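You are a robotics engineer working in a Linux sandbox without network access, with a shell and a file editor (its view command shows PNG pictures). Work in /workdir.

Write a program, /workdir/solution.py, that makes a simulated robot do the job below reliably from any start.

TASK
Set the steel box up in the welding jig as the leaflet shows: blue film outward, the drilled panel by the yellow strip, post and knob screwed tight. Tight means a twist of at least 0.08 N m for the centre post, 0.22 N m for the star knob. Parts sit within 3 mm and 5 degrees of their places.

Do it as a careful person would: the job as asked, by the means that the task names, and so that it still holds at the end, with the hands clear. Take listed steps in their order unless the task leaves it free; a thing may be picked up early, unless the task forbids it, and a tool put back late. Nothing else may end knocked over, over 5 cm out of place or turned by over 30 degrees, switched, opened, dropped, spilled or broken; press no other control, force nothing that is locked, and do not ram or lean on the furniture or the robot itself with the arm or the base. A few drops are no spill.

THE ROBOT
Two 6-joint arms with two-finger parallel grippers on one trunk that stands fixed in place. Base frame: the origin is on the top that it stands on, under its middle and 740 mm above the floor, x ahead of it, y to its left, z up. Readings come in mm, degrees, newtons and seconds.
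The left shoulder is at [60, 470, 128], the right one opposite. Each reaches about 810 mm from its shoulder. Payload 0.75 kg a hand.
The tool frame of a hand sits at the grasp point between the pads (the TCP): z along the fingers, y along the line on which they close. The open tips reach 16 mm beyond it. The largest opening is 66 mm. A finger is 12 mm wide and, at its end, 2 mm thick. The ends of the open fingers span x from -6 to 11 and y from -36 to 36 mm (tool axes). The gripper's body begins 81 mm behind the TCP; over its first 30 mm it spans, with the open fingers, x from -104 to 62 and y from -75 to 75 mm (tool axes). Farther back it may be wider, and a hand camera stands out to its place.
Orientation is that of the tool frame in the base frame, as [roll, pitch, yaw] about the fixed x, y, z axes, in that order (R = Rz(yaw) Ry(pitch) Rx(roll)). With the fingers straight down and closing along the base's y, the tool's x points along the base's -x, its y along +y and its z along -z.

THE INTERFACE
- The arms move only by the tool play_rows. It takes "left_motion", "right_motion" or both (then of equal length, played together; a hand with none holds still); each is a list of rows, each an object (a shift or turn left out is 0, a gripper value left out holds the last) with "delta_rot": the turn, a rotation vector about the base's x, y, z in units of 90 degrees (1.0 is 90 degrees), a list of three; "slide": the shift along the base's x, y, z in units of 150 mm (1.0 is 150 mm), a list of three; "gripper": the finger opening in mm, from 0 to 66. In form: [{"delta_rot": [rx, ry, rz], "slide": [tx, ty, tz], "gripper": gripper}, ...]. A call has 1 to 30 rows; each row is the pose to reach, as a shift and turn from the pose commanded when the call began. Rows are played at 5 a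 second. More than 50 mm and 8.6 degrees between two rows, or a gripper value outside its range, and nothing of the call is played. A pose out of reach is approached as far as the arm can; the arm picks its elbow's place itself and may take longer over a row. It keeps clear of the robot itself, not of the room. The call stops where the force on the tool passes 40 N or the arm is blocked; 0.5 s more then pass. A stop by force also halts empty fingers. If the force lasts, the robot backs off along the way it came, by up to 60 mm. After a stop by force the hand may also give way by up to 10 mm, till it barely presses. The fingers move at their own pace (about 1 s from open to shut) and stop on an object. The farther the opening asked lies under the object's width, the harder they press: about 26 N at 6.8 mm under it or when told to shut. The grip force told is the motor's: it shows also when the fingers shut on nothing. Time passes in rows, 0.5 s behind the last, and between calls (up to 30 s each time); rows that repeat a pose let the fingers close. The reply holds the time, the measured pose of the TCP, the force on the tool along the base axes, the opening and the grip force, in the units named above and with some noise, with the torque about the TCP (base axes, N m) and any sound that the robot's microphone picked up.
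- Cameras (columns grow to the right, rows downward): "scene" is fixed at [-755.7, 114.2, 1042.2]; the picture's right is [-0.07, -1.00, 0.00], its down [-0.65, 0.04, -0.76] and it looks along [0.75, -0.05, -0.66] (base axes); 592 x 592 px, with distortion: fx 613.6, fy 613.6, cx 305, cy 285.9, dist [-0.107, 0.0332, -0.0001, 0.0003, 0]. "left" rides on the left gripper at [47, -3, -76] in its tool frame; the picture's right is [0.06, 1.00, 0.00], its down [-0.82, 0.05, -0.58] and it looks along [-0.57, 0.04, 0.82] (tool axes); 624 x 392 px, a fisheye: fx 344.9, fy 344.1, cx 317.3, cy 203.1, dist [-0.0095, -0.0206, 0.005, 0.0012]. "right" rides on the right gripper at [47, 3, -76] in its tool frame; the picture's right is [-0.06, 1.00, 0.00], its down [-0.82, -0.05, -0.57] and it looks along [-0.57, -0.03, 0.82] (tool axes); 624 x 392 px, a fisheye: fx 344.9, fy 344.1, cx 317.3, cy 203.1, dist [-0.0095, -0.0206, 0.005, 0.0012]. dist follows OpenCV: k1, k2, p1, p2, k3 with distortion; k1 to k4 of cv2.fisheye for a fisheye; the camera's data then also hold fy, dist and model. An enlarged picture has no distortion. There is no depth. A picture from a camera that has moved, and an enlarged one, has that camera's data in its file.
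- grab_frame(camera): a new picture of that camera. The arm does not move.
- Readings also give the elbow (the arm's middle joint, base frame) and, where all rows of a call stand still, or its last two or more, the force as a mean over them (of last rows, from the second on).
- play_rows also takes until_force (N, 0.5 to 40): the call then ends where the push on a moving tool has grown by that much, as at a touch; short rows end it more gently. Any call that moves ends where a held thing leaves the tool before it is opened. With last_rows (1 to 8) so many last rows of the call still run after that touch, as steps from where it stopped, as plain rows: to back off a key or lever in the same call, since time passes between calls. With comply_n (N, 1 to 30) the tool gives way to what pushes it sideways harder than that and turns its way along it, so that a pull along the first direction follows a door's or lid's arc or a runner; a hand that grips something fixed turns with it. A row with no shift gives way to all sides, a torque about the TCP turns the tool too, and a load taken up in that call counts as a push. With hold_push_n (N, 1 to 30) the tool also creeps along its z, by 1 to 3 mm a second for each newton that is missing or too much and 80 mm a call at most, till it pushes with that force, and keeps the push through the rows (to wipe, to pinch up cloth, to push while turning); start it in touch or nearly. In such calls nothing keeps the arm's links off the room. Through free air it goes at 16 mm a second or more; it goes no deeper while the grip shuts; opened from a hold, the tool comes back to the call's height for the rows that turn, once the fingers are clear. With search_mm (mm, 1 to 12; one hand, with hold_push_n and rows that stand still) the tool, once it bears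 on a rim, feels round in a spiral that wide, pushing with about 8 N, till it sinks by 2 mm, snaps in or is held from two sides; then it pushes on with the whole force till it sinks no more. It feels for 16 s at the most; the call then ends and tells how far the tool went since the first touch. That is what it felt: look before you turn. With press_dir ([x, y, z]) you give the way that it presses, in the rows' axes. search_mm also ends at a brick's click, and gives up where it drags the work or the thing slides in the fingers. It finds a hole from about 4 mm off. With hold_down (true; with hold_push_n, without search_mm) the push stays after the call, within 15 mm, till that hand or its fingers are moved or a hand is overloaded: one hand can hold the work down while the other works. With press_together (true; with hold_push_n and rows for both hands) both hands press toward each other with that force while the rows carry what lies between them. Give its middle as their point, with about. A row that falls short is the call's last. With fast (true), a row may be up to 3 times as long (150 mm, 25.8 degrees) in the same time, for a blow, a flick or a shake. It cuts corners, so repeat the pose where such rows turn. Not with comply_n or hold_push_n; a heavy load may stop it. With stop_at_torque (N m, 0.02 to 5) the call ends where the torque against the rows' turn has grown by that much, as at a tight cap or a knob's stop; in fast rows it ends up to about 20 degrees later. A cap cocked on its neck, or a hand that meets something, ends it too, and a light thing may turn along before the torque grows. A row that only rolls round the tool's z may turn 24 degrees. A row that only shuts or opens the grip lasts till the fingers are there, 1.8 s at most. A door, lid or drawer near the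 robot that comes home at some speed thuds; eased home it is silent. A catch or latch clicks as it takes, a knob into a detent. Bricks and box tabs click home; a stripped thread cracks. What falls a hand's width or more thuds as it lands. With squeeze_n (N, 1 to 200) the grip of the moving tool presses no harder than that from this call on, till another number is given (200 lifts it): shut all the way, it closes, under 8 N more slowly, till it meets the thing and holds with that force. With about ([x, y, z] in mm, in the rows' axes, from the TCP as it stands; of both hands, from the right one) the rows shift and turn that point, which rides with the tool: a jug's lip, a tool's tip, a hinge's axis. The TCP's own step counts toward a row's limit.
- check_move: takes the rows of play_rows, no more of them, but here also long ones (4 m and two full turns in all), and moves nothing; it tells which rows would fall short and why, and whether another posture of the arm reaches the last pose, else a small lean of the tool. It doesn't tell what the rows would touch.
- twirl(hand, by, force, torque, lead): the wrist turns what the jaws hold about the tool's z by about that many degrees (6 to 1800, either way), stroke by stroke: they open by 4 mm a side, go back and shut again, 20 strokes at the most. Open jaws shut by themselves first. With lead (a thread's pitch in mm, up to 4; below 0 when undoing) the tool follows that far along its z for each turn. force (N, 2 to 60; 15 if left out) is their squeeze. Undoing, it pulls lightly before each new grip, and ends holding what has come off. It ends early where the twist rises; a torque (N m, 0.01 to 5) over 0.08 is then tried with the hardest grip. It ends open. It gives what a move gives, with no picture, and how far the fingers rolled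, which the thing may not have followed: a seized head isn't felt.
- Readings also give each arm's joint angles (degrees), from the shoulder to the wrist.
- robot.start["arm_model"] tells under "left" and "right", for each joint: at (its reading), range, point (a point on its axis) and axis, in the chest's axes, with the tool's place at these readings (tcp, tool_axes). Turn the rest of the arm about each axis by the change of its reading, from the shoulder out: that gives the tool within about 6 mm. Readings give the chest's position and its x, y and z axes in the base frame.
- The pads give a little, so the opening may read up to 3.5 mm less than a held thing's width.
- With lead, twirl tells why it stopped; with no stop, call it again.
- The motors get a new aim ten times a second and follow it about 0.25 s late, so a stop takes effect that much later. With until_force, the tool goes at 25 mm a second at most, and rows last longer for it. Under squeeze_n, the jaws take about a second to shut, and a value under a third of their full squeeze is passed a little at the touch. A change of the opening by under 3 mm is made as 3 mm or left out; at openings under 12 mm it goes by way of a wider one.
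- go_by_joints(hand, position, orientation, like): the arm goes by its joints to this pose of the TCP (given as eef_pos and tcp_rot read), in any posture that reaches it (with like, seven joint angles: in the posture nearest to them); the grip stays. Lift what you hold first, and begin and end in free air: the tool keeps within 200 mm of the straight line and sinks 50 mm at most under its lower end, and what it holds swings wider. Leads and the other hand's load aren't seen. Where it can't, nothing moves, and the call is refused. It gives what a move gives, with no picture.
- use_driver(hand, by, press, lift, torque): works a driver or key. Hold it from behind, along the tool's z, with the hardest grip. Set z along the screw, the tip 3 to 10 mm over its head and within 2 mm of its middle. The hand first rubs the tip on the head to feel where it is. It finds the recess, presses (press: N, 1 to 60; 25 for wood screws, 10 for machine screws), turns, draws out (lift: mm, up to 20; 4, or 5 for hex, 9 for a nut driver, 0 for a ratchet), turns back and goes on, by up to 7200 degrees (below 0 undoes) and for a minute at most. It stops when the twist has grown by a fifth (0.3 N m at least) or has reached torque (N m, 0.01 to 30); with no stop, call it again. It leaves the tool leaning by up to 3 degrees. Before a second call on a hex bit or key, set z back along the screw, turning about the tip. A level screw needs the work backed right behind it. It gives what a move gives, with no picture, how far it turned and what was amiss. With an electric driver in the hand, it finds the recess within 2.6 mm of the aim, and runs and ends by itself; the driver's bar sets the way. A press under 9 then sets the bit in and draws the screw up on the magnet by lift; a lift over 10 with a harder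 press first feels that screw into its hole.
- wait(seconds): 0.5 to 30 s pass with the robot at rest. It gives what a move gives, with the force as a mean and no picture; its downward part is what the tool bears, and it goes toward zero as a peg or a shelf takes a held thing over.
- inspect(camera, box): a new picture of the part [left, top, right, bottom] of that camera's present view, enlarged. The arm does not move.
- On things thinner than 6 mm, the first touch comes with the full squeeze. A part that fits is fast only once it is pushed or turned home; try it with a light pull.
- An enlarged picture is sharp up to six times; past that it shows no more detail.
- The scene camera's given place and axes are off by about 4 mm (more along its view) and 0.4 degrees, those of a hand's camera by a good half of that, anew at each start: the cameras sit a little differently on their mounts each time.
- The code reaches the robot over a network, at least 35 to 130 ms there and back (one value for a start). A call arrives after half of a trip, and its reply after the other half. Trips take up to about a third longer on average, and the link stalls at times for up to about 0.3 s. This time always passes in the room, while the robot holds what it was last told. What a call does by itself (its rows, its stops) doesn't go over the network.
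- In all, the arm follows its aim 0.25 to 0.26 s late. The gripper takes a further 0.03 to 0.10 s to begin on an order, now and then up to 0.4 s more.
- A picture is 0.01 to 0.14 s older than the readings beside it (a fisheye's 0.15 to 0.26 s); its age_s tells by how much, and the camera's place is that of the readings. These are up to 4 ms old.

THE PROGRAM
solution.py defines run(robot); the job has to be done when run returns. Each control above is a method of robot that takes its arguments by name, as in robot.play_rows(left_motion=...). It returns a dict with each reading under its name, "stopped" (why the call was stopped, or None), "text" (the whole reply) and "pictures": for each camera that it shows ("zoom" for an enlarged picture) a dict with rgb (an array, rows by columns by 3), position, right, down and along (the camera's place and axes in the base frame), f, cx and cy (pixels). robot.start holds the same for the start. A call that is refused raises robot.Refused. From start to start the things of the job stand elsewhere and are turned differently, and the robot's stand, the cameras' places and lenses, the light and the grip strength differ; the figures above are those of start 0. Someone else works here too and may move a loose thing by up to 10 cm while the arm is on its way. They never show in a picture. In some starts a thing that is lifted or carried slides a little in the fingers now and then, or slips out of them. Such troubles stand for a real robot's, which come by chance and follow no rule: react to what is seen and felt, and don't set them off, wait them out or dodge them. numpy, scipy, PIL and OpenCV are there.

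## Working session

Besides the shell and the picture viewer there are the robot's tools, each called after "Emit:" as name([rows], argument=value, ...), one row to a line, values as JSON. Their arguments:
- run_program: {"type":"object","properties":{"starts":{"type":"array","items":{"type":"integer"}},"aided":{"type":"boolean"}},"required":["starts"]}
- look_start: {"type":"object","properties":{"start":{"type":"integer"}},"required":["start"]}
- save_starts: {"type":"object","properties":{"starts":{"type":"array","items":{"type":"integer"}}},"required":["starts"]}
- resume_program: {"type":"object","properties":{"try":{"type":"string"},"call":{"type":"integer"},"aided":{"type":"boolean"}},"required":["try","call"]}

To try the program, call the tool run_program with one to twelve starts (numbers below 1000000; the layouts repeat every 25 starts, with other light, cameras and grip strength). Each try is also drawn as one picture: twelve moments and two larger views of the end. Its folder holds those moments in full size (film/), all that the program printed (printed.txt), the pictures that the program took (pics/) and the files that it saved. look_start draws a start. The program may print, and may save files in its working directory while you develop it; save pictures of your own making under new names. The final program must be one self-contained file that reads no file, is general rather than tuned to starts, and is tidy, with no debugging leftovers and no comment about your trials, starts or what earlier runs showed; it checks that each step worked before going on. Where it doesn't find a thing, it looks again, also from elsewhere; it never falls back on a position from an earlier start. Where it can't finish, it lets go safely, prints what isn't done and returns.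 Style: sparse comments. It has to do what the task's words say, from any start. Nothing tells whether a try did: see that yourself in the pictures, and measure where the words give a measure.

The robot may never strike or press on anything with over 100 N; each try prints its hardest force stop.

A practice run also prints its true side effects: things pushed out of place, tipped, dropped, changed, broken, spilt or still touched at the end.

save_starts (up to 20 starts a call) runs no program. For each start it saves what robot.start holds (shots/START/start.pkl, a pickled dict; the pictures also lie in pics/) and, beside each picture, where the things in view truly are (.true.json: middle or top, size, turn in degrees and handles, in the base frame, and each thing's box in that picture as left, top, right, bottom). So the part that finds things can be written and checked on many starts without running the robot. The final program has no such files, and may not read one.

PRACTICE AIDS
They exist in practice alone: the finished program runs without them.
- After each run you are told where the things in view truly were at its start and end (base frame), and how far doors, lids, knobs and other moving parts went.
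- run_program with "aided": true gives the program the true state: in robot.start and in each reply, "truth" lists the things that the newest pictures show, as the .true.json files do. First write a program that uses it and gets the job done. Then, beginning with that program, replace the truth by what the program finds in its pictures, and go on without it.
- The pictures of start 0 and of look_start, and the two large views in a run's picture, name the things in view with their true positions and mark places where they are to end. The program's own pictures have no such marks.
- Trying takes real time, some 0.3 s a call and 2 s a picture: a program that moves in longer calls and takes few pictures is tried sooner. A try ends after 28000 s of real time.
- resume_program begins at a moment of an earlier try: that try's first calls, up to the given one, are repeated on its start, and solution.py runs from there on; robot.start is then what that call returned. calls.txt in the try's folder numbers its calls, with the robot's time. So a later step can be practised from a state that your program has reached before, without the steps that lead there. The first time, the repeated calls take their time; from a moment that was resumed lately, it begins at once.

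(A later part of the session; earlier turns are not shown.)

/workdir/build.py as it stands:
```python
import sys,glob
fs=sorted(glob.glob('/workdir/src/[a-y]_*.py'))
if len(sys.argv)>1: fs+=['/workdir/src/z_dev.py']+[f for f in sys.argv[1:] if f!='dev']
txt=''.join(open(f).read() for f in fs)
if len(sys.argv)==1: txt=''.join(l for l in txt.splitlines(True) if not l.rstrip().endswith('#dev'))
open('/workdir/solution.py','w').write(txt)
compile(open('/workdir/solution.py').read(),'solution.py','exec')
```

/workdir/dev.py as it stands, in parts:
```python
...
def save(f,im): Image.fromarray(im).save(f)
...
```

View /workdir/runs/069_start202/film.png

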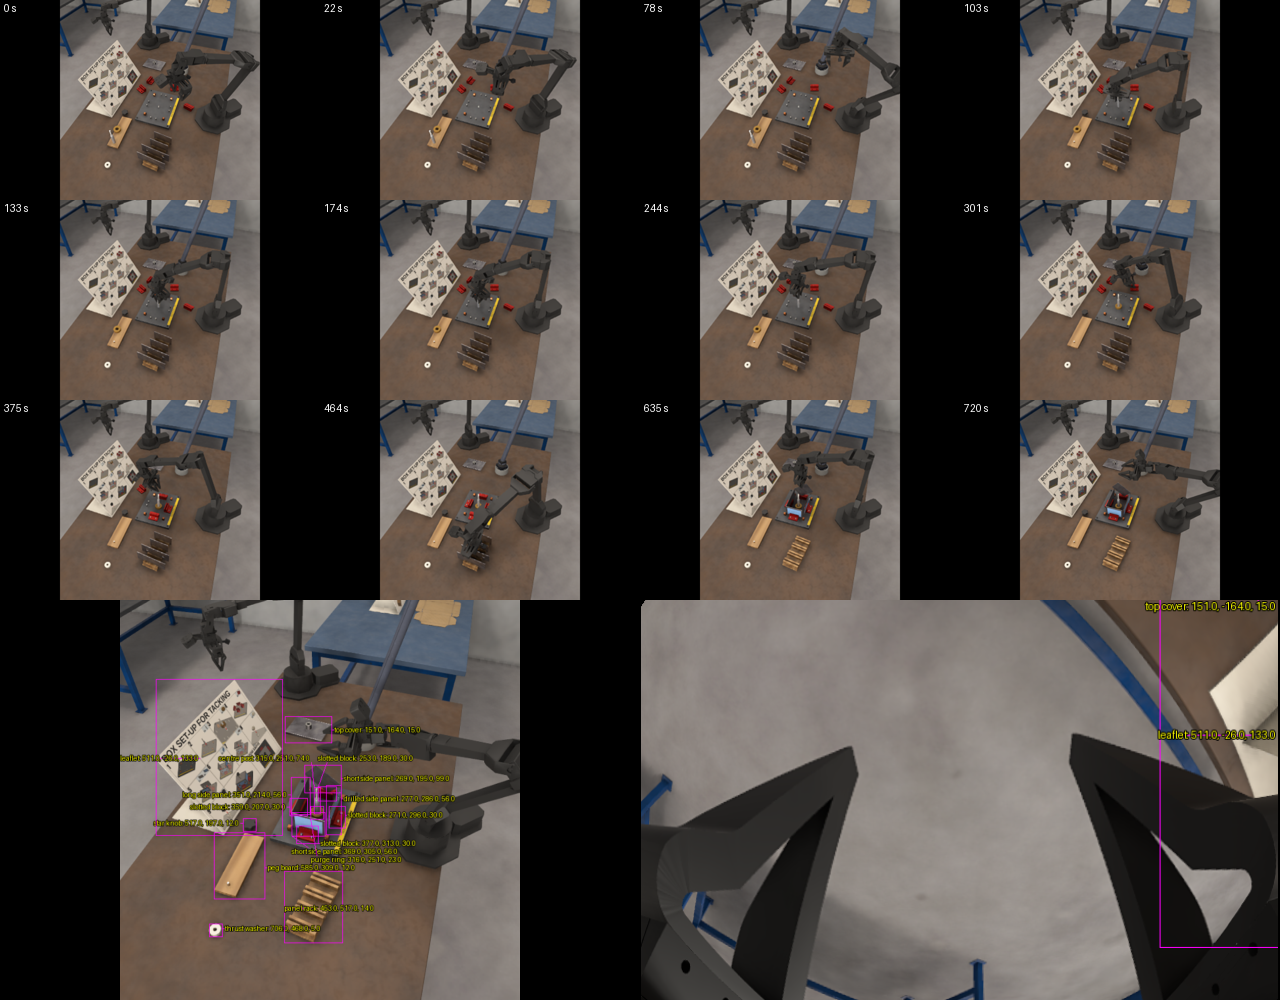

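```bash
cd /workdir; cat src/j_plan.py; tail -n 130 runs/069_start202/calls.txt | awk '{printf "%s %s %s; ", $1, $2, $4}'; ls runs/069_start202/pics | grep png | tail -60 | tr '\n' ' '
```

```text
def lean(T):
    return angle(T[:3, 2], -Z)


def backed(T, distance):
    return T @ pose(-Z * distance)


def leans(poses, grips):
    """The tool's lean for each grip on a part in each of these poses."""
    return np.degrees(np.arccos(np.clip(-np.array([g.G[:3, 2] for g in grips]) @ np.array(poses)[:, 2, :3].T, -1, 1)))


Manner = collections.namedtuple("Manner", "steepest give step spin worst spots spares")
Plan = collections.namedtuple("Plan", "cost seat grip G opening")
CAREFUL = Manner(steepest=61, give=0.0, step=7.5, spin=15, worst=2, spots=3, spares=((16, 0), (9, 0.7)))
BOLD = Manner(steepest=71, give=3.5, step=2.5, spin=5, worst=9, spots=7, spares=((16, 0), (9, 0.7), (34, 0.7)))
SCOOPING = BOLD._replace(step=5, spares=((26, 0), (16, 0.5), (9, 1.2)))


class Seat:
    """Where a part is to go: poses on a base, and the heights over them at which it has to enter something."""

    def __init__(self, base, poses, gates=(), hover=None, bulge=0.0, steepest=53, manner=CAREFUL):
        self.base, self.poses, self.gates, self.bulge, self.manner = base, poses, gates, bulge, manner
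        self.hover = hover or max(gates, default=0) + 22
        self.steepest = steepest if base else manner.steepest
        self.trim = np.zeros(3)

    def goal(self, k):
        return self.poses[k] if self.base is None else self.base.T @ self.poses[k]

    def over(self, k, rise, aside=(0, 0)):
        return shifted(self.goal(k) @ pose((*aside, 0)), Z * rise + self.trim)


class Planner:
    """Weighs holds and places by the arm's reach and the room round the hand."""

    STANDOFF = 50.0

    def __init__(self, arm, world):
        self.arm, self.world = arm, world
        self.shunned = []

    def shun(self, T, penalty=4.0):
        """Make a pose dearer; from a penalty of 4 on it is not tried again."""
        self.shunned.append((T, penalty))

    def hopeful(self, poses, steepest):
        """A quick test of many tool poses for their lean, the arm's length and the table."""
        wrists = poses[..., :3, 3] - HAND * poses[..., :3, 2] - self.arm.shoulder
        lowest = (poses[..., 2, :3] @ CORNERS.T).min(-1) + poses[..., 2, 3]
        return ((poses[..., 2, 2] < -math.cos(math.radians(steepest))) & (lowest > -2)
                & (np.linalg.norm(wrists, axis=-1) < UPPER + FORE + 20))

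    def strain(self, poses, obstacles, opening, load, give):
        """How awkward it is to go through these poses; infinite where it cannot be done."""
        balls, reach, room, postures = hand_points(opening, give), 30.0, 25.0, []
        for T in poses:
            room = min(room, obstacles.around(T, balls, limit=25))
            if room < 6.2:
                return math.inf
            postures.append(self.arm.model.joints(T, load))
            reach = min(reach, self.arm.slack(postures[-1]))
            if reach < 0.3:
                return math.inf
        if np.ptp(postures, axis=0).max() > 40 or obstacles.around_arm(postures[0], self.arm.shoulder) < 10:
            return math.inf
        penalty = sum(penalty for T, penalty in self.shunned if (gap(poses[0], T) < vec(12, 7)).all())
        if penalty >= 4:
            return math.inf
        bend = 0.5 * (40 / postures[0][2]) ** 2 + (max(0, postures[0][2] - 125) / 14) ** 2
        return bend + 5 / (1.5 + reach) + 3 / (room - 5) + (lean(poses[0]) / 40) ** 2 + penalty

    def standoff(self, T):
        return shifted(backed(T, self.STANDOFF), Z * lean(T) / 4)

    def lift(self, part):
        """How far a part has to go straight up to be free of the others."""
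        post = self.world.post
        aside = norm((part.centre - self.world.jig.centre)[:2])
        if part.fallen or part in self.world.panels and aside < 110:
            return max(85.0, 90 - part.lowest(part.T))
        return max(25.0, apply(post.T, Z * 125)[2] - part.T[2, 3]) if post.base and aside < 8 else 25.0

    def shuts_freely(self, panel, T):
        """Whether the fingers would pinch a panel without catching what it lies on or leans against."""
        fingers = np.vstack([hand_points(opening)[:2 * len(FINGER)] for opening in (5, 13, 21)])
        return self.world.obstacles(panel).around(T, fingers) > NIMBLE + 0.5

    def taking(self, part, T, width, obstacles, manner):
        """The cost of taking a part with the tool at T, and the opening to come with."""
        if (self.arm.slack(self.arm.model.joints(shifted(T, Z * 25), part.mass)) > 0
                and (not part.fallen or self.shuts_freely(part, T))):
            way = [T, backed(T, 12), backed(T, 25), self.standoff(T)]
            for spare, extra in manner.spares:
                opening = min(66.0, width + spare)
                cost = self.strain(way, obstacles, opening, 0.0, manner.give)
                if cost < math.inf:
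                    return cost + extra, opening
        return math.inf, 66.0

    def placing(self, part, G, width, seat, obstacles):
        """The cost of the best of a seat's poses for a part held in this way, and that pose's number."""
        poses = np.array([seat.goal(k) @ G for k in range(len(seat.poses))])
        opening, options = min(66.0, width + 8), [(math.inf, 0)]
        for k in np.flatnonzero(self.hopeful(poses, seat.steepest + 2)):
            T = poses[k]
            if (lean(T) / 40) ** 2 + 0.6 < min(options)[0]:
                if seat.base is None:
                    # Where the fingers reach the table first, the part is let go that little above it.
                    T = shifted(T, Z * np.clip(1.5 - apply(T, hand_points(opening)[:, :3])[:, 2].min(), 0, 4))
                way = [T, backed(T, 20), self.standoff(T), shifted(T, Z * 15), shifted(T, Z * seat.hover)]
                options.append((self.strain(way, obstacles, opening, part.mass, seat.manner.give), k))
        return min(options)

    def takes_well(self, part, T, grips, useful, most):
        """Whether a part that lay at T could be taken by a useful one of these grips, at a bearable cost."""
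        here, part.T = part.T, T
        around = self.world.surroundings(part)
        part.T = here
        poses = T @ part.spins() @ np.array([g.G for g in grips])[:, None]
        return any(useful(i) and self.taking(part, poses[i, j], grips[i].width, around, CAREFUL)[0] < most
                   for i, j in sorted(np.argwhere(self.hopeful(poses, 56)), key=lambda ij: poses[tuple(ij)][2, 2]))

    def stopovers(self, part, goal=None, count=None, bringer=None):
        """Seats where a part can be taken anew for its goal, in the first so many of its rests; the safest first."""
        w = self.world
        if part in w.panels:
            poses = [slot @ pose(R=rz(a)) for slot in w.free_slots() for a in (0, 180)]
            yield Seat(w.rack, poses, (18,), hover=95, steepest=66, manner=SCOOPING if part.fallen else CAREFUL)
            return
        spots = [spot for spot in w.bare_spots(part) if norm(spot - (bringer or self.arm).shoulder) < 660]
        obstacles, grips = w.obstacles(part), part.grips(CAREFUL)

        def serving(R):
            T = part.lying(R, Z)
            return [g for g in grips if lean(T @ g.G) < 56 and min(apply(T @ g.G, PALM)[:, 2]) > 9]

        @functools.cache
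        def reaches_goal(i):
            return not goal or self.placing(part, upright[i].G, upright[i].width, goal, obstacles)[0] < 8

        upright = serving(UPRIGHT)
        for manner, (R, _) in itertools.product((CAREFUL, BOLD), part.rests[:count]):
            poses = [part.lying(rz(a) @ R, spot) for spot in spots[:manner.spots] for a in ANY_WAY]
            poses = [P for P in poses if obstacles.around(P, with_radius(part.skin, 0), table=False) > 12]
            if R is UPRIGHT:
                most = 4.5 if manner is CAREFUL else 8
                poses = [P for P in poses if self.takes_well(part, P, upright, reaches_goal, most)]
            elif manner is CAREFUL:
                onward = serving(ON_SIDE) if R[2, 2] < -0.2 else upright
                poses = [P for P in poses if self.takes_well(part, P, onward, lambda i: True, 6)]
            spins = part.spins()[:1] if R is UPRIGHT else part.spins()[::3]
            yield Seat(None, [P @ S for P in poses for S in spins], manner=manner)

    def choose(self, part, seat):
        """The best plan to take a part for a seat, with G the tool's pose on the part as it lies; or None."""
        around, without = self.world.surroundings(part), self.world.obstacles(part)
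        grips, spins = part.grips(seat.manner), part.spins(seat.manner.spin)
        if not seat.poses:
            return None
        holds = spins @ np.array([g.coming for g in grips])[:, None]
        first = np.where(self.hopeful(part.T @ holds, seat.manner.steepest), leans(part.T @ spins, grips), math.inf)
        last = leans([seat.goal(k) for k in range(len(seat.poses))], grips).min(1)
        ends = [g.cost for g in grips] + np.where(last > seat.steepest, math.inf, (last / 40) ** 2)
        bounds = ends + (first.min(1) / 40) ** 2 + 1.2
        plan = Plan(math.inf, seat, None, None, None)
        for i in np.argsort(bounds):
            if bounds[i] >= plan.cost:
                break
            grip = grips[i]
            cost, opening, j = min((*self.taking(part, part.T @ holds[i, j], grip.width, around, seat.manner), j)
                                   for j in np.flatnonzero(first[i] < math.inf))
            if cost + ends[i] + 0.6 < plan.cost:
                cost += grip.cost + self.placing(part, grip.G, grip.width, seat, without)[0]
                plan = min(plan, Plan(cost, seat, grip, holds[i, j], opening), key=lambda p: p.cost)
        return plan if plan.grip else None
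386 576.2 play_rows; 387 577.4 play_rows; 388 578.5 play_rows; 389 580.7 play_rows; 390 581.9 play_rows; 391 583.1 play_rows; 392 584.2 play_rows; 393 585.4 play_rows; 394 586.6 play_rows; 395 586.6 grab_frame; 396 586.8 inspect; 397 589.9 play_rows; 398 591.1 play_rows; 399 592.3 play_rows; 400 593.5 play_rows; 401 594.6 play_rows; 402 595.8 play_rows; 403 597.0 play_rows; 404 597.0 grab_frame; 405 597.2 inspect; 406 600.5 play_rows; 407 601.9 play_rows; 408 603.2 play_rows; 409 603.3 grab_frame; 410 603.5 inspect; 411 603.9 check_move; 412 609.9 play_rows; 413 609.9 grab_frame; 414 611.5 play_rows; 415 612.7 play_rows; 416 613.8 play_rows; 417 615.0 play_rows; 418 616.2 play_rows; 419 617.6 play_rows; 420 619.1 play_rows; 421 619.3 check_move; 422 623.1 play_rows; 423 623.2 grab_frame; 424 623.4 inspect; 425 624.9 play_rows; 426 626.0 play_rows; 427 628.2 play_rows; 428 629.4 play_rows; 429 630.5 play_rows; 430 631.5 play_rows; 431 632.5 play_rows; 432 633.4 play_rows; 433 634.4 play_rows; 434 635.4 play_rows; 435 636.4 play_rows; 436 636.4 grab_frame; 437 636.6 inspect; 438 640.5 play_rows; 439 643.3 play_rows; 440 643.3 grab_frame; 441 643.4 check_move; 442 644.8 play_rows; 443 644.8 grab_frame; 444 645.0 inspect; 445 649.0 play_rows; 446 651.2 play_rows; 447 652.4 play_rows; 448 653.5 play_rows; 449 654.7 play_rows; 450 655.9 play_rows; 451 657.0 play_rows; 452 658.2 play_rows; 453 659.4 play_rows; 454 660.6 play_rows; 455 660.6 grab_frame; 456 660.8 inspect; 457 664.7 play_rows; 458 667.3 play_rows; 459 667.4 grab_frame; 460 667.5 check_move; 461 668.9 play_rows; 462 668.9 grab_frame; 463 669.1 inspect; 464 673.1 play_rows; 465 675.2 play_rows; 466 676.4 play_rows; 467 677.6 play_rows; 468 678.8 play_rows; 469 679.9 play_rows; 470 681.1 play_rows; 471 681.1 grab_frame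; 472 681.4 inspect; 473 684.2 play_rows; 474 685.4 play_rows; 475 686.5 play_rows; 476 686.6 grab_frame; 477 686.8 inspect; 478 688.4 play_rows; 479 691.5 play_rows; 480 691.6 grab_frame; 481 692.8 play_rows; 482 693.8 play_rows; 483 693.8 grab_frame; 484 695.0 play_rows; 485 696.0 play_rows; 486 696.1 grab_frame; 487 697.3 play_rows; 488 698.2 play_rows; 489 698.3 grab_frame; 490 699.5 play_rows; 491 700.5 play_rows; 492 700.5 grab_frame; 493 701.7 play_rows; 494 702.7 play_rows; 495 702.7 grab_frame; 496 703.9 play_rows; 497 704.9 play_rows; 498 705.0 grab_frame; 499 706.1 play_rows; 500 707.1 play_rows; 501 707.2 grab_frame; 502 708.4 play_rows; 503 709.3 play_rows; 504 709.4 grab_frame; 505 710.6 play_rows; 506 711.6 play_rows; 507 711.6 grab_frame; 508 712.8 play_rows; 509 713.9 play_rows; 510 713.9 grab_frame; 511 715.1 play_rows; 512 716.1 play_rows; 513 716.1 grab_frame; 514 718.1 play_rows; 515 720.3 play_rows; 306_left.png 321_left.png 324_left.png 328_left.png 331_left.png 344_left.png 345_zoom.png 352_left.png 353_zoom.png 366_left.png 367_zoom.png 371_left.png 372_zoom.png 375_left.png 385_left.png 386_zoom.png 391_left.png 392_zoom.png 404_left.png 405_zoom.png 409_left.png 410_zoom.png 413_left.png 423_left.png 424_zoom.png 438_left.png 439_zoom.png 447_left.png 448_zoom.png 453_left.png 454_zoom.png 457_left.png 467_left.png 468_zoom.png 481_left.png 482_zoom.png 485_left.png 488_left.png 489_zoom.png 500_left.png 501_zoom.png 504_left.png 508_left.png 509_zoom.png 517_left.png 518_zoom.png 522_left.png 523_zoom.png 526_left.png 529_left.png 532_left.png 535_left.png 538_left.png 541_left.png 545_left.png 548_left.png 551_left.png 554_left.png 557_left.png 560_left.png 
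```

```bash
cd /workdir; python3 build.py dev; python3 - <<'E'
from PIL import Image, ImageDraw
names=['423_left','424_zoom','438_left','439_zoom','447_left','448_zoom','453_left','454_zoom','467_left','468_zoom','481_left','482_zoom','485_left','488_left','489_zoom','500_left','501_zoom','504_left','508_left','509_zoom','517_left','518_zoom','522_left','523_zoom','526_left']
names=names[8:]
W=Image.new('RGB',(1300,1250))
x=y=0
for n in names:
    im=Image.open(f'runs/069_start202/pics/{n}.png').convert('RGB')
    h=250; im=im.resize((int(im.width*h/im.height),h),Image.LANCZOS)
    if x+im.width>1300: x=0;y+=h
    ImageDraw.Draw(im).text((3,3),n,fill=(255,255,0))
    W.paste(im,(x,y)); x+=im.width
W.save('/tmp/a.png')
E
```

```text
(no output)
```

View /tmp/a.png

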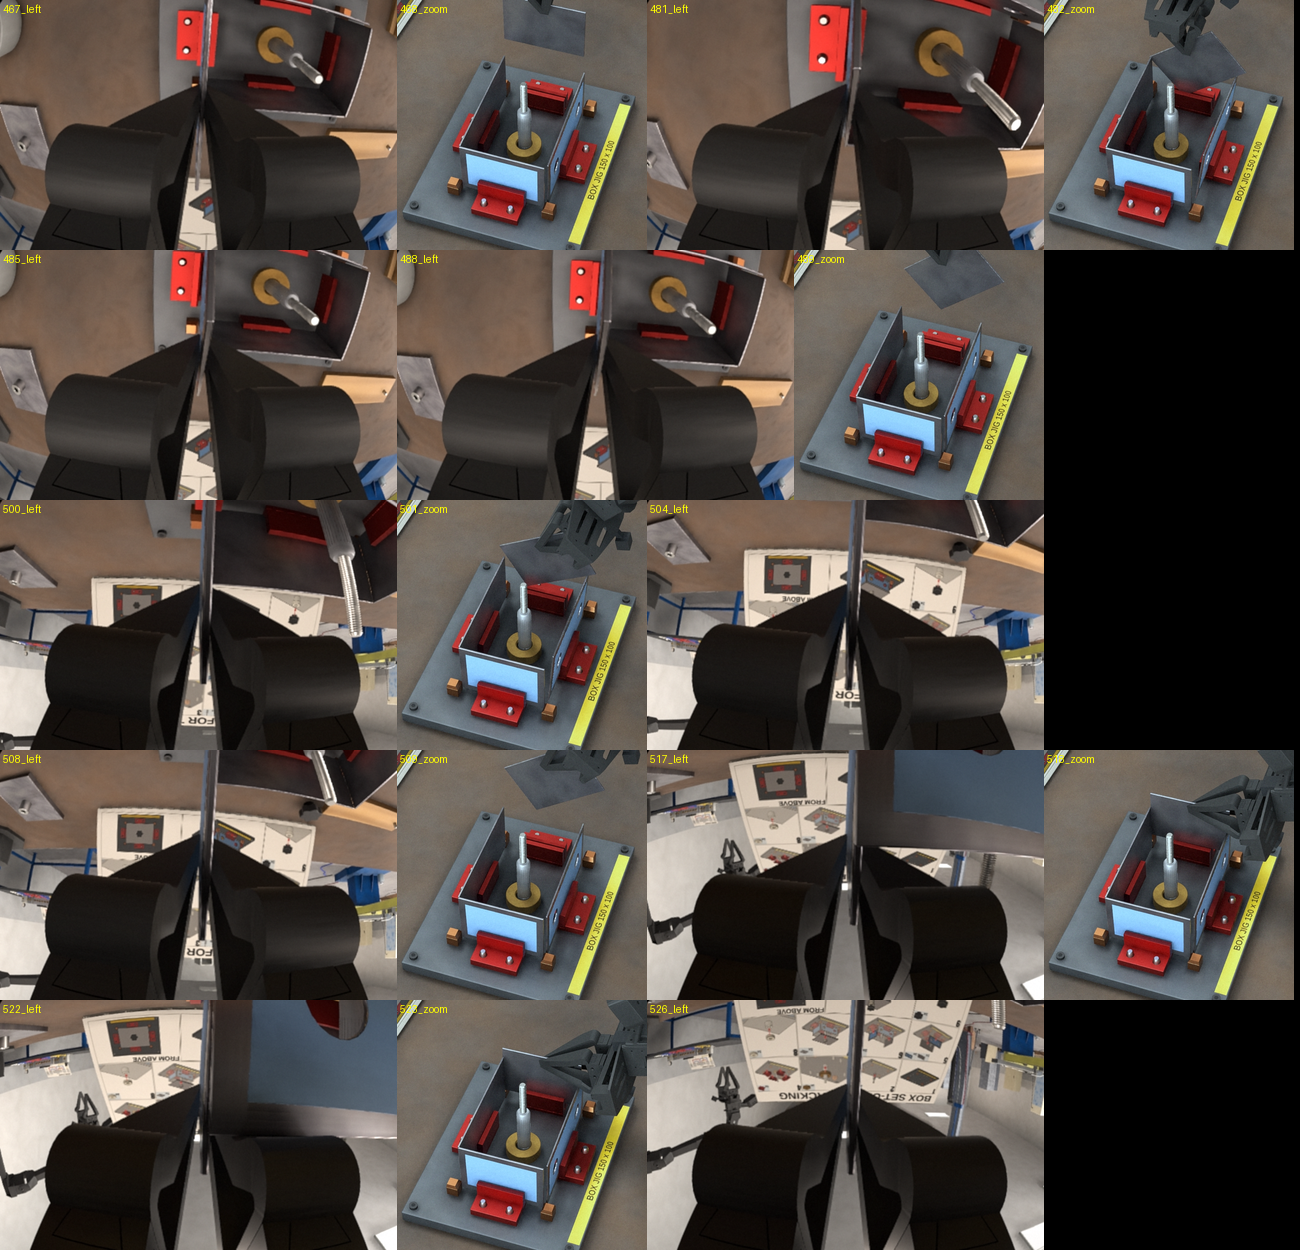

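Emit:
run_program(starts=[202], aided=true)

```text
start 202: the program ran to its end; ended at 1041 s after 743 calls; force stops 0; side effects: none; picture: runs/070_start202/film.png
truly, at the start (base frame, mm): slotted block middle [143.0, 144.0, 14.0], turned 154.0 degrees; drilled side panel middle [471.0, 532.0, 45.0], turned -51.0 degrees; slotted block middle [143.0, 330.0, 14.0], turned -62.0 degrees; short side panel middle [435.0, 503.0, 45.0], turned -51.0 degrees; slotted block middle [350.0, 53.0, 14.0], turned 105.0 degrees; long side panel middle [507.0, 561.0, 45.0], turned -51.0 degrees; slotted block middle [256.0, 4.0, 14.0], turned -145.0 degrees; short side panel middle [399.0, 474.0, 45.0], turned -51.0 degrees; purge ring middle [597.0, 296.0, 19.0], turned 17.0 degrees; top cover middle [151.0, -164.0, 15.0], turned 131.0 degrees; thrust washer middle [706.0, 468.0, 5.0], turned 83.0 degrees; centre post middle [636.0, 364.0, 70.0], turned -133.0 degrees; star knob middle [517.0, 197.0, 12.0], turned 18.0 degrees; panel rack middle [453.0, 517.0, 14.0], turned -141.0 degrees; peg board middle [585.0, 309.0, 12.0], turned -133.0 degrees
truly, at the end (base frame, mm): slotted block middle [377.0, 313.0, 30.0], turned 135.0 degrees; drilled side panel middle [279.0, 288.0, 56.0], turned -134.0 degrees; slotted block middle [359.0, 206.0, 30.0], turned 45.0 degrees; short side panel middle [282.0, 4.0, 1.0], turned 69.0 degrees; slotted block middle [253.0, 189.0, 30.0], turned -46.0 degrees; long side panel middle [351.0, 215.0, 56.0], turned 45.0 degrees; slotted block middle [271.0, 295.0, 30.0], turned -134.0 degrees; short side panel middle [369.0, 305.0, 56.0], turned 135.0 degrees; purge ring middle [315.0, 250.0, 23.0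], turned -87.0 degrees; top cover middle [151.0, -164.0, 15.0], turned 131.0 degrees; thrust washer middle [706.0, 468.0, 5.0], turned 83.0 degrees; centre post middle [315.0, 251.0, 74.0], turned 103.0 degrees; star knob middle [517.0, 197.0, 12.0], turned 18.0 degrees; leaflet middle [511.0, -26.0, 133.0], turned -137.0 degrees; peg board middle [585.0, 309.0, 12.0], turned -133.0 degrees
The centre post is tight, at 0.13 N m.
Another try is needed: the arm was stopped on its way.
The slotted block has slipped out of the fingers.
Another try is needed: the slotted block cannot be taken where it lies.
Another try is needed: the arm was stopped on its way.
The slotted block has slipped out of the fingers.
Another try is needed: the short panel does not show in the fingers.
Another try is needed: the short panel does not go home.
Another try is needed: the short panel does not go home.
Another try is needed: the short panel cannot be set down as it is held.
Another try is needed: the short panel cannot be set down as it is held.
Another try is needed: the short panel cannot be set down as it is held.
Another try is needed: the short panel cannot be set down as it is held.
Another try is needed: the short panel cannot be set down as it is held.
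Another try is needed: the short panel cannot be set down as it is held.
Another try is needed: the short panel cannot be set down as it is held.
Another try is needed: the short panel cannot be set down as it is held.
Another try is needed: the short panel cannot be set down as it is held.
Another try is needed: the short panel cannot be set down as it is held.
Another try is needed: the short panel cannot be set down as it is held.
Stopped because the short panel cannot be brought to its place. Not done: set the short panel in place, set the cover in place, set the washer in place, set the star knob in place, tighten the star knob.
real 618 s, sim 1041 s, cpu 167 s, peak 331 MB
```

```bash
cd /workdir; grep -n "MOUNTED\|TROUBLE" runs/070_start202/say.txt | head -30; python3 - <<'E'
import re
L=open('/workdir/runs/070_start202/say.txt').read().splitlines()
i=[k for k,l in enumerate(L) if 'MOUNTED long' in l or 'MOUNTED plain' in l or 'MOUNTED drilled' in l]
print(i)
j=[k for k,l in enumerate(L) if 'cannot be set down' in l][0]
for l in L[i[-1]-14:j+4]: print(l[:190])
E
```

```text
70:114 v23 MOUNTED centre post
137:346 v29 MOUNTED purge ring
165:378 v34 MOUNTED slotted block
193:406 v39 MOUNTED slotted block
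204:422 v40 TROUBLE the arm was stopped on its way
247:552 v49 TROUBLE the slotted block cannot be taken where it lies
279:618 v57 MOUNTED slotted block
291:643 v58 TROUBLE the arm was stopped on its way
326:698 v66 MOUNTED slotted block
363:743 v75 MOUNTED drilled panel
412:810 v86 MOUNTED long panel
448:848 v95 MOUNTED short panel
473:880 v100 TROUBLE the short panel does not show in the fingers
544:978 v115 TROUBLE the short panel does not go home
570:1006 v122 TROUBLE the short panel does not go home
575:1013 v123 TROUBLE the short panel cannot be set down as it is held
579:1015 v124 TROUBLE the short panel cannot be set down as it is held
583:1017 v125 TROUBLE the short panel cannot be set down as it is held
587:1019 v126 TROUBLE the short panel cannot be set down as it is held
591:1022 v127 TROUBLE the short panel cannot be set down as it is held
595:1024 v128 TROUBLE the short panel cannot be set down as it is held
599:1026 v129 TROUBLE the short panel cannot be set down as it is held
603:1028 v130 TROUBLE the short panel cannot be set down as it is held
607:1030 v131 TROUBLE the short panel cannot be set down as it is held
611:1033 v132 TROUBLE the short panel cannot be set down as it is held
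615:1035 v133 TROUBLE the short panel cannot be set down as it is held
[362, 411]
800 v82 creep 2.98 5.11 [-0.6 0.2 -2.5 -0.4 -0.8 -0.2]
801 v82 creep 2.90 4.15 [-0.6 0.2 -2.5 -0.4 -0.8 -0.2]
802 v82 creep 2.90 3.63 [-0.6 0.3 -2.5 -0.4 -0.8 -0.2]
803 v82 creep 2.98 3.87 [-0.6 0.3 -2.5 -0.4 -0.8 -0.2]
   HELD long side panel [351.0 214.0 56.0] y45 t2
803 v83 anchor 0.85 567 [0.6 -0.8 -0.3 -0.4 -0.0 0.2]
   HELD long side panel [351.0 214.0 56.0] y45 t2
803 v84 afar 0.80 1812 [1.1 0.7 -2.2 0.5 0.4 -0.2]
803 v84 in hand long panel 0.82 156 [0.2 -0.4 -0.2 -0.7 -0.2 -0.1]
803 v84 landed 1.50 [-0.3 -0.0 1.0 -1.4 -0.2 0.1]
   TRUTH long side panel [350.0 215.0 56.0] y45 t0
810 v85 anchor 0.85 839 [0.2 0.1 0.1 -0.3 0.0 0.1]
810 v86 afar 0.82 1971 [1.8 -0.1 -3.1 0.5 0.3 -0.1]
810 v86 check long panel 2 0.84 279 [-0.6 -0.2 1.3 0.2 0.2 0.1] loose 0.89 289 [-1.5 -0.5 2.1 0.1 0.4 0.2]
810 v86 MOUNTED long panel
810 v86 plan short panel(405,480,43.4 t0 y129) cost 1.2 width 2 opening 18 lean 0  [1.2 15.9 102.3 -1.7 63.7 53.6]
810 v86 go 1
815 v87 rack 0.78 548 [-0.3 -0.2 0.1 0.1 0.1 0.0]
815 v87 review short panel(405,480,43.6 t0 y129) 0.81 61 [-0.1 0.0 -0.0 -0.0 -0.0 -0.2]
815 v87 review peg board(592,316,4.3 t0 y48) 1.00 114 [0.1 -0.2 0.2 -0.1 -0.0 0.0]
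819 v87 creep 0.22 0.45 [-0.3 -0.0 -0.6 -0.2 -1.6 -0.4]
820 v87 creep 0.72 0.23 [-0.3 0.6 -0.4 -0.1 -0.3 -0.2]
820 v87 at grip [-0.3 0.6 -0.4 -0.1 -0.3 -0.2]
822 v87 gripped 1.40 [-0.3 0.6 0.3 -0.1 -0.1 -0.2]
823 v87 lifted [-0.5 0.2 -0.6 0.1 -0.0 -0.1] 1.40
823 v87 go 2
   HELD short side panel [372.0 307.0 151.0] y135 t0
830 v88 anchor 0.85 1326 [0.5 -0.6 -0.4 0.0 -0.2 0.1]
   HELD short side panel [372.0 307.0 151.0] y135 t0
830 v89 afar 0.84 1521 [1.4 0.5 -2.4 0.1 0.5 -0.1]
830 v89 in hand short panel 0.88 248 [0.4 -0.1 -0.5 -0.4 -0.0 -0.1]
   HELD short side panel [369.0 305.0 83.0] y135 t0
835 v90 anchor 0.69 813 [0.4 -0.8 -0.4 0.0 -0.1 0.1]
   HELD short side panel [369.0 305.0 83.0] y135 t0
835 v91 afar 0.85 1049 [1.6 0.7 -2.4 0.1 0.5 -0.1]
835 v91 in hand short panel 0.87 238 [-0.1 -0.0 0.4 0.3 -0.0 -0.1]
835 v91 at gate 23 0 0 [-0.3 0.1 -0.1 0.3 -0.5 0.0]
838 v91 creep -0.23 0.25 [0.2 -0.2 -0.1 -0.2 -1.4 -0.3]
840 v91 creep 0.54 0.42 [-0.1 -0.4 -0.5 0.1 -0.7 -0.3]
841 v91 creep 0.77 3.10 [-0.0 0.1 -0.7 -0.2 -1.5 -0.3]
   HELD short side panel [369.0 305.0 57.0] y135 t1
841 v92 anchor 0.66 594 [0.1 -1.1 -0.1 0.0 -0.2 0.1]
   HELD short side panel [370.0 305.0 57.0] y135 t1
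841 v93 afar 0.82 846 [1.8 1.1 -2.5 0.2 0.5 -0.1]
841 v93 in hand short panel 0.83 162 [0.1 0.1 0.3 -0.2 0.1 0.1]
841 v93 landed -0.30 [0.5 -0.7 -0.7 -1.0 1.1 0.2]
   TRUTH short side panel [369.0 305.0 56.0] y135 t0
848 v94 anchor 0.78 1070 [0.1 -0.3 0.1 0.1 -0.2 0.1]
848 v95 afar 0.82 1117 [1.8 0.2 -2.5 0.0 0.5 -0.1]
848 v95 check short panel 2 0.94 280 [0.6 -0.7 -1.4 -0.1 0.1 0.3] loose 0.94 282 [0.7 -1.1 -1.6 -0.3 0.0 0.3]
848 v95 MOUNTED short panel
848 v95 plan short panel(440,509,43.5 t0 y129) cost 1.0 width 2 opening 18 lean 0  [5.3 22.3 93.6 -1.7 66.2 57.7]
848 v95 go 1
854 v96 rack 0.74 502 [-0.3 0.5 0.3 -0.1 -0.2 0.0]
854 v96 review short panel(440,509,43.7 t0 y129) 0.89 66 [0.2 -0.0 -0.0 0.0 -0.0 -0.2]
854 v96 review peg board(592,316,4.5 t0 y48) 0.98 113 [0.3 0.4 -0.1 -0.0 0.0 -0.2]
858 v96 creep -0.34 0.44 [0.0 0.7 0.3 0.3 -1.8 -0.1]
860 v96 creep -0.77 0.67 [0.2 0.3 0.1 0.1 -0.6 -0.2]
860 v96 at grip [0.2 0.3 0.1 0.1 -0.6 -0.2]
861 v96 gripped 1.40 [0.2 0.2 0.2 0.1 -0.6 -0.2]
863 v96 lifted [0.9 -0.3 0.3 -0.1 -0.1 -0.0] 1.40
863 v96 go 2
   HELD short side panel [257.0 193.0 150.0] y-45 t0
867 v97 anchor 0.82 1092 [-0.6 -0.4 -0.4 0.1 -0.2 -0.1]
   HELD short side panel [257.0 193.0 149.0] y-45 t0
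867 v98 afar 0.80 2256 [2.1 0.3 -2.0 0.1 0.3 0.1]
867 v98 in hand short panel 0.87 193 [0.2 0.0 -0.3 1.1 0.1 0.1]
   TRUTH drilled side panel [272.0 284.0 60.0] y-133 t9
   HELD short side panel [256.0 201.0 94.0] y-44 t38
   TRUTH slotted block [270.0 295.0 31.0] y-134 t2
880 v99 anchor 0.72 762 [-0.6 -0.4 0.1 0.3 0.1 -0.1]
   HELD short side panel [256.0 201.0 94.0] y-44 t38
880 v100 afar 0.72 1931 [2.3 0.4 -2.3 0.2 -0.1 0.0]
880 v100 in hand short panel 0.37 63 [6.8 -1.7 1.8 -8.3 3.5 1.3]
880 v100 in hand short panel 0.23 15 [-0.0 0.2 0.0 0.0 -0.0 -0.1]
880 v100 TROUBLE the short panel does not show in the fingers
884 v100 recover 1.40 True
   TRUTH drilled side panel [277.0 285.0 56.0] y-134 t0
   HELD short side panel [256.0 202.0 156.0] y-43 t39
   TRUTH slotted block [270.0 295.0 30.0] y-134 t0
887 v101 in hand short panel 0.32 21 [-0.0 0.4 -0.0 -0.0 -0.0 -0.1]
887 v101 go 1
   HELD short side panel [249.0 205.0 155.0] y-44 t40
888 v102 anchor 0.82 1058 [-0.2 -0.6 0.2 0.2 -0.1 -0.1]
   HELD short side panel [249.0 205.0 155.0] y-44 t40
888 v103 afar 0.77 2145 [1.3 0.5 -2.1 -0.1 0.2 0.1]
888 v103 in hand short panel 0.89 160 [-7.6 -1.6 4.0 0.1 40.1 0.2]
   TRUTH drilled side panel [272.0 284.0 60.0] y-133 t9
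   HELD short side panel [256.0 201.0 95.0] y-44 t36
   TRUTH slotted block [270.0 295.0 31.0] y-134 t2
904 v104 anchor 0.77 529 [0.1 -1.3 0.1 0.4 -0.1 -0.0]
   HELD short side panel [256.0 201.0 95.0] y-44 t36
904 v105 afar 0.69 1844 [1.6 1.3 -2.5 0.1 0.0 -0.0]
904 v105 in hand short panel 0.57 84 [16.5 1.9 7.5 -6.4 2.5 -2.6]
910 v105 at gate 23 0 0 [0.3 0.2 -0.2 0.0 0.1 -0.1]
912 v105 creep 4.54 7.08 [-2.5 3.1 -5.2 0.1 0.1 -0.4]
   TRUTH drilled side panel [277.0 285.0 56.0] y-134 t0
   HELD short side panel [257.0 199.0 106.0] y-52 t36
   TRUTH slotted block [271.0 295.0 30.0] y-134 t0
914 v106 anchor 0.80 481 [0.6 -1.6 0.8 0.2 -0.3 0.2]
   HELD short side panel [257.0 199.0 106.0] y-52 t36
914 v107 afar 0.73 1898 [1.3 1.6 -3.4 0.1 0.3 -0.2]
914 v107 in hand short panel 0.51 55 [0.2 0.9 -0.9 -0.7 -0.0 0.8]
914 v107 in hand short panel 0.54 29 [0.0 -0.2 0.0 -0.2 0.0 0.6]
925 v107 at gate 23 0 0 [0.2 1.0 0.7 -0.6 0.1 0.4]
926 v107 creep 3.56 6.08 [-2.0 2.2 -4.3 -0.7 0.0 -0.1]
927 v107 creep 4.56 2.98 [-2.3 2.4 -4.4 -0.8 0.0 -0.2]
928 v107 creep 6.11 2.54 [-2.9 2.3 -4.4 -0.7 -0.0 -0.7]
930 v107 creep 6.06 2.19 [-2.7 2.3 -4.5 -0.8 -0.1 -0.6]
931 v107 creep 4.95 3.99 [-1.8 2.3 -4.1 0.1 0.4 -0.6]
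932 v107 creep 5.68 2.77 [-1.7 2.2 -4.1 0.1 0.3 -0.6]
933 v107 creep 5.81 3.30 [-1.9 2.5 -4.1 -0.0 0.2 -0.5]
934 v107 creep 5.85 3.12 [-2.0 2.6 -4.1 -0.0 0.2 -0.5]
   HELD short side panel [256.0 199.0 107.0] y-52 t36
938 v108 anchor 0.81 510 [0.1 -2.2 0.3 0.3 -0.1 0.1]
   HELD short side panel [256.0 199.0 107.0] y-52 t36
938 v109 afar 0.79 2051 [1.8 2.3 -2.8 0.1 0.0 -0.1]
938 v109 in hand short panel 0.47 56 [2.9 -0.6 0.6 -0.5 0.0 2.6]
938 v109 in hand short panel 0.55 41 [0.0 -0.1 -0.0 0.3 0.0 0.1]
948 v109 at gate 23 0 0.90 [-0.4 -1.0 -0.7 -0.8 -0.4 -0.3]
950 v109 creep 4.44 6.60 [-2.9 2.1 -4.8 0.2 0.5 -0.1]
   HELD short side panel [256.0 200.0 105.0] y-51 t36
958 v110 anchor 0.83 510 [0.8 -0.4 -0.1 0.6 -0.3 0.0]
   HELD short side panel [256.0 200.0 105.0] y-51 t36
958 v111 afar 0.74 1904 [1.2 0.6 -2.6 -0.2 0.3 -0.1]
958 v111 in hand short panel 0.55 64 [-3.7 -1.1 2.1 -0.3 1.5 3.0]
965 v111 at gate 23 0 -0.90 [0.2 0.5 -0.4 0.0 0.0 0.4]
966 v111 creep 5.78 7.90 [-2.2 3.0 -5.4 0.2 -0.1 -0.2]
   TRUTH drilled side panel [276.0 286.0 56.0] y-134 t2
   HELD short side panel [254.0 202.0 104.0] y-52 t35
971 v112 anchor 0.75 482 [-0.2 -1.3 -0.0 0.4 -0.1 0.1]
   HELD short side panel [254.0 202.0 104.0] y-52 t35
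971 v113 afar 0.71 1818 [2.0 1.4 -2.5 0.2 0.0 -0.2]
971 v113 in hand short panel 0.56 60 [-1.2 1.5 -4.0 -2.6 -0.1 2.4]
974 v113 at gate 23 1.20 0 [0.1 0.2 0.4 0.1 -0.3 -0.4]
975 v113 creep -0.23 1.46 [0.3 -0.2 0.0 -0.6 -1.1 -0.6]
977 v113 creep -0.55 1.56 [0.0 0.5 -0.4 -1.4 -1.6 -0.1]
978 v113 creep 8.25 9.84 [-4.5 4.8 -8.3 0.4 0.7 -1.0]
   TRUTH drilled side panel [277.0 285.0 56.0] y-134 t0
   HELD short side panel [255.0 194.0 82.0] y-53 t34
978 v114 anchor 0.63 339 [-1.6 0.3 -0.4 0.3 0.2 0.0]
   HELD short side panel [255.0 194.0 82.0] y-53 t34
978 v115 afar 0.72 1753 [3.6 -0.2 -2.2 0.1 -0.2 -0.1]
978 v115 in hand short panel 0.45 31 [0.6 0.3 -2.9 -0.5 -0.0 -0.2]
978 v115 in hand short panel 0.66 25 [0.0 0.6 -0.0 -0.8 -0.0 -0.2]
978 v115 landed 7.30 [-3.7 0.4 8.0 -0.3 0.9 1.8]
978 v115 TROUBLE the short panel does not go home
982 v115 recover 1.40 True
   HELD short side panel [254.0 194.0 155.0] y-52 t34
984 v116 in hand short panel 0.68 26 [0.0 -0.3 0.0 0.8 -0.0 -0.3]
984 v116 go 1
   HELD short side panel [251.0 196.0 165.0] y-53 t34
986 v117 anchor 0.85 317 [-0.5 -0.8 0.1 0.3 -0.1 -0.0]
   HELD short side panel [251.0 196.0 165.0] y-53 t34
986 v118 afar 0.75 2110 [1.9 0.7 -2.5 -0.2 0.2 -0.0]
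986 v118 in hand short panel 0.84 69 [-20.8 -0.2 -0.1 6.5 31.5 -6.8]
   TRUTH drilled side panel [279.0 287.0 56.0] y-134 t0
   HELD short side panel [262.0 194.0 81.0] y-46 t3
1000 v119 anchor 0.14 11 [0.6 0.5 -0.0 -0.0 0.0 -0.0]
   HELD short side panel [263.0 194.0 81.0] y-46 t3
1000 v120 afar 0.73 1779 [2.7 0.9 -2.9 -0.1 -0.0 -0.0]
1000 v120 in hand short panel 0.94 99 [-0.8 0.6 3.6 -0.5 0.1 -0.1]
1004 v120 at gate 23 0 0 [0.1 -0.3 0.2 0.1 0.0 -0.2]
1005 v120 creep 1.17 3.49 [-0.6 0.1 -1.7 -0.3 0.1 -0.2]
1006 v120 creep 9.38 16.02 [-2.5 3.8 -10.3 0.5 1.4 0.3]
   TRUTH drilled side panel [280.0 286.0 56.0] y-134 t3
   HELD short side panel [261.0 194.0 73.0] y-46 t3
1006 v121 anchor 0.48 23 [0.5 -0.8 -0.1 0.0 0.1 0.0]
   HELD short side panel [261.0 194.0 73.0] y-46 t3
1006 v122 afar 0.72 1722 [2.7 0.9 -2.6 0.2 -0.2 -0.0]
1006 v122 in hand short panel 0.87 68 [0.9 -0.1 0.2 -0.9 1.5 1.1]
1006 v122 landed 19.10 [-2.0 -0.5 17.9 -2.0 -0.1 0.3]
1006 v122 TROUBLE the short panel does not go home
1009 v122 recover 1.40 True
   TRUTH drilled side panel [279.0 288.0 56.0] y-134 t0
   HELD short side panel [261.0 193.0 165.0] y-47 t2
1013 v123 in hand short panel 0.59 17 [0.0 0.1 0.0 0.8 -0.0 -1.2]
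1013 v123 TROUBLE the short panel cannot be set down as it is held
1014 v123 recover 1.40 True
   HELD short side panel [261.0 192.0 167.0] y-47 t1
1015 v124 in hand short panel 0.62 18 [-0.0 0.0 -0.0 0.1 0.0 -0.1]
```

```bash
cd /workdir; grep -n "class Panel" -A75 src/d_things.py; grep -n "def make_panel" -A25 src/d_parts.py; grep -n "def make_jig" -A32 src/d_parts.py; grep -n "def make_block" -A16 src/d_parts.py
```

```text
76:class Panel(Part):
77-    def __init__(self, name, half, drilled=False):
78-        handles = [Handle((x, 0, 63), Y, 2, 8, abs(x) / 20, (1, -1)) for x in (0, -20, 20)]
79-        rim = [(x, 64, 4) for x in range(0, half - 10, 20)] + [(half - 10, 60, 6)]
80-        rim += [(half - 5, z, 3.5) for z in (65, 55, 45, 35)]
81-        for (x, z, depth), slant in itertools.product(rim, (0, -18, 18, -35, 35)):
82-            cost = 3.5 + x / 60 - depth / 4 + abs(slant) / 18
83-            handles += [Handle((end, 0, z), Y, 2, depth, cost, (1, -1), slant=slant) for end in {-x, x}]
84-        super().__init__(name, make_panel(half, drilled), "blue", half * 0.0022, handles, [(ON_SIDE, 180)])
85-
86-    def spins(self, step=15):
87-        return np.array([np.eye(4), pose(2 * self.middle, rot(Y * 180))])
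88-
89-
90-def new_post():
91-    handles = [Handle((0, 0, 56), Y, 16, 9), Handle((0, 0, 50), Y, 16, 3.5, 1)]
92-    return Part("centre post", make_post(), "grey", 0.13, handles, [(UPRIGHT, 1), (ON_END, 360)], 1, FAINT)
93-
94-
95-def new_disc(name, colour, mass, outer, mouth, height):
96-    handles = [Handle((0, 0, height / 2 + 1 + rise), Y, 2 * outer, 4, 0.3 * rise) for rise in range(4)]
97-    handles += [Handle((0, 0, height - rise), Y, 2 * outer, 3, 3) for rise in (1, 2.5)]
98-    disc = Part(name, make_disc(outer, mouth, height), colour, mass, handles, [(UPRIGHT, 1)], 1, FAINT)
99-    disc.reversible = True
100-    return disc
101-
102-
103-def new_block():
104-    both = (1, -1)
105-    handles = [Handle((0, -11.5, 19.5), Y, 18, 6, 0, both), Handle((0, -11.5, 22), Y, 18, 6, 0.5, both),
106-               Handle((0, -6, 12), X, 56, 7, 1.5, both), Handle((0, -11.5, 17), X, 56, 7, 1.5, both),
107-               Handle((0, -8, 6), X, 56, 4, 1.9, both), Handle((0, 0, 5), Y, 41, 3, 1.9, both)]
108-    handles += [Handle((x, -11.5, 22), Y, 18, 6, 2 + abs(x) / 15 + abs(skew) / 8, both, Z * skew)
109-                for x in (0, -15, 15) for skew in range(-48, 49, 12) if abs(x) + abs(skew) < 60]
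110-    rests = [UPRIGHT, ON_SIDE, ON_END, ON_END.T, OVERTURNED, rot(X * -142)]
111-    # A block the wrong way round still matches along its slot.
112-    return Part("slotted block", make_block(), "red", 0.09, handles, [(R, 360) for R in rests], shows=0.78)
113-
114-
115-def new_cover():
116-    handles = [Handle((0, 0, 19.5 + rise), rz(a) @ Y, 24, 7, cost)
117-               for a in ANY_WAY for rise, cost in ((0, 0), (3, 0.5), (5, 2))]
118-    return Part("cover", make_cover(), "grey", 0.36, handles, [(UPRIGHT, 180)], 180)
119-
120-
121-def new_knob():
122-    handles = [Handle((0, 0, 17.5), X, 40, 6), Handle((0, 0, 17.5), Y, 33.5, 6, 1), Handle((0, 0, 15.5), X, 40, 3, 1)]
123-    handles += [Handle((0, 0, 17.5), X, 40, 5, 1 + abs(a) / 8, skew=Y * a) for a in (-12, 12, -24, 24, -36, 36)]
124-    handles += [Handle((0, 0, 3 - abs(a) / 9), X, 19, 2.5, 2.2 + abs(a) / 12, skew=Y * a) for a in range(-18, 19, 6)]
125-    handles += [Handle((0, 0, 12), Z, 23.7, 5, 3 + abs(a) / 8, (1, -1), Y * a) for a in (0, -15, 15, -30, 30)]
126-    rests = [(UPRIGHT, 60), (rot(X * 55.5), 360), (ON_SIDE, 360), (OVERTURNED, 60)]
127-    return Part("star knob", make_knob(), "black", 0.04, handles, rests, 60)
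105:def make_panel(half, drilled=False):
106-    """The blue film faces +y."""
107-    s = Shape(2.5)
108-    s.box((-half, -1, 0), (half, 1, 70))
109-    s.loop(rectangle(27.5, half - 7.7, (35, 0)), 1, (Z, X, Y))
110-    for x in (-45, 45) * drilled:
111-        for side in (-1, 1):
112-            s.circle((x, side, 35), 10, Y * side)
113-    return s
114-
115-
116-def make_rack():
117-    s = Shape(3.0)
118-    s.box((-90, -40, 0), (90, 40, 10))
119-    for x in RACK_SLOTS:
120-        for rib in (x - 6.5, x + 6.5):
121-            s.box((rib - 4.3, -40, 10), (rib + 4.3, 40, 28), foot=False)
122-    return s
123-
124-
125-def make_board():
126-    s = Shape(3.0)
127-    s.box((-100, -32, 0), (100, 32, 12))
128-    return s
129-
130-
13:def make_jig():
14-    s = Shape(3.0)
15-    s.box((-128.85, -103.7, 0), (128.85, 103.7, PLATE), foot=False)
16-    s.loop(rectangle(110.35, 7.25, (0, -96.15)), PLATE + 0.2)
17-    s.step = 1.8
18-    for a, b in ((1, 1), (1, -1), (-1, 1), (-1, -1)):
19-        s.rod(a * 119, b * 94, 4.85, PLATE, PLATE + 3.7)
20-        for x, y in ((a * 16, b * PINS[1]), (a * PINS[0], b * 16)):
21-            s.rod(x, y, 4, PLATE, PLATE + 12.5, (True, False))
22-            s.circle((x, y, PLATE + 15.85), 2.55)
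23-        foot = rectangle(6.8, 6.8, (a * 82.5, b * 57.45))
24-        s.prism(foot, PLATE, PLATE + 12, ends=(True, False))
25-        s.boxes.append((vec(*foot[0], PLATE), vec(*foot[2], PLATE + 14)))
26-        s.loop(rectangle(5.1, 5.1, (a * 83.5, b * 58.45)), PLATE + 17.95)
27-    s.circle((0, 0, PLATE + 11), 3)
28-    return s
29-
30-
31-def make_hand(opening):
32-    s = Shape()
33-    y = opening / 2
34-    s.boxes += [(vec(-8, -y - 8, -5), vec(12, y + 8, 16)), (vec(-22, -y - 27, -73), vec(26, y + 27, -5)),
35-                (vec(-30, -78, -105), vec(30, 78, -73)), (vec(-104, -25, -135), vec(63, 25, -75)),
36-                (vec(-40, -40, -240), vec(40, 40, -105))]
37-    return s
38-
39-
40-def make_fingertips(opening):
41-    s = Shape()
42-    for k in (1, -1):
43-        y = k * opening / 2
44-        for s.step, a, b in ((0.7, (6.7, y, 16), (-2.4, y, 16)), (0.15, (7.2, y + k * 0.25, 16), (7.2, y + k, 16)),
45-                             (1.5, (-3.45, y + k * 0.15, 14.2), (-9.5, y + k * 1.8, -5.6))):
50:def make_block():
51-    s = Shape(2.0)
52-    s.prism([(-20.5, 0), (20.5, 0), (20.5, 10), (-2.5, 10), (-2.5, 28), (-8.35, 28), (-10.15, 24.5), (-10.15, 5),
53-             (-12.85, 5), (-12.85, 24.5), (-14.65, 28), (-20.5, 28)], -28, 28, (Y, Z, X))
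54-    s.boxes += [(vec(-28, y0, 0), vec(28, y1, z)) for y0, y1, z in (
55-        (-20.5, 20.5, 5), (-10.1, 20.5, 10), (-20.5, -14.65, 28), (-8.35, -2.5, 28), (-15, -12.9, 24), (-10.1, -8, 24))]
56-    for x in (-16, 16):
57-        s.circle((x, 9.55, 10), 4.5)
58-        s.circle((x, 9.55, 0), 4.5, -Z)
59-    return s
60-
61-
62-def make_post():
63-    s = Shape(2.0, True)
64-    s.rod(0, 0, 8, 0.5, 70.7, (True, False))
65-    s.rod(0, 0, 3.92, 72.5, 115.5, (False, False))
66-    s.step = 0.8
```

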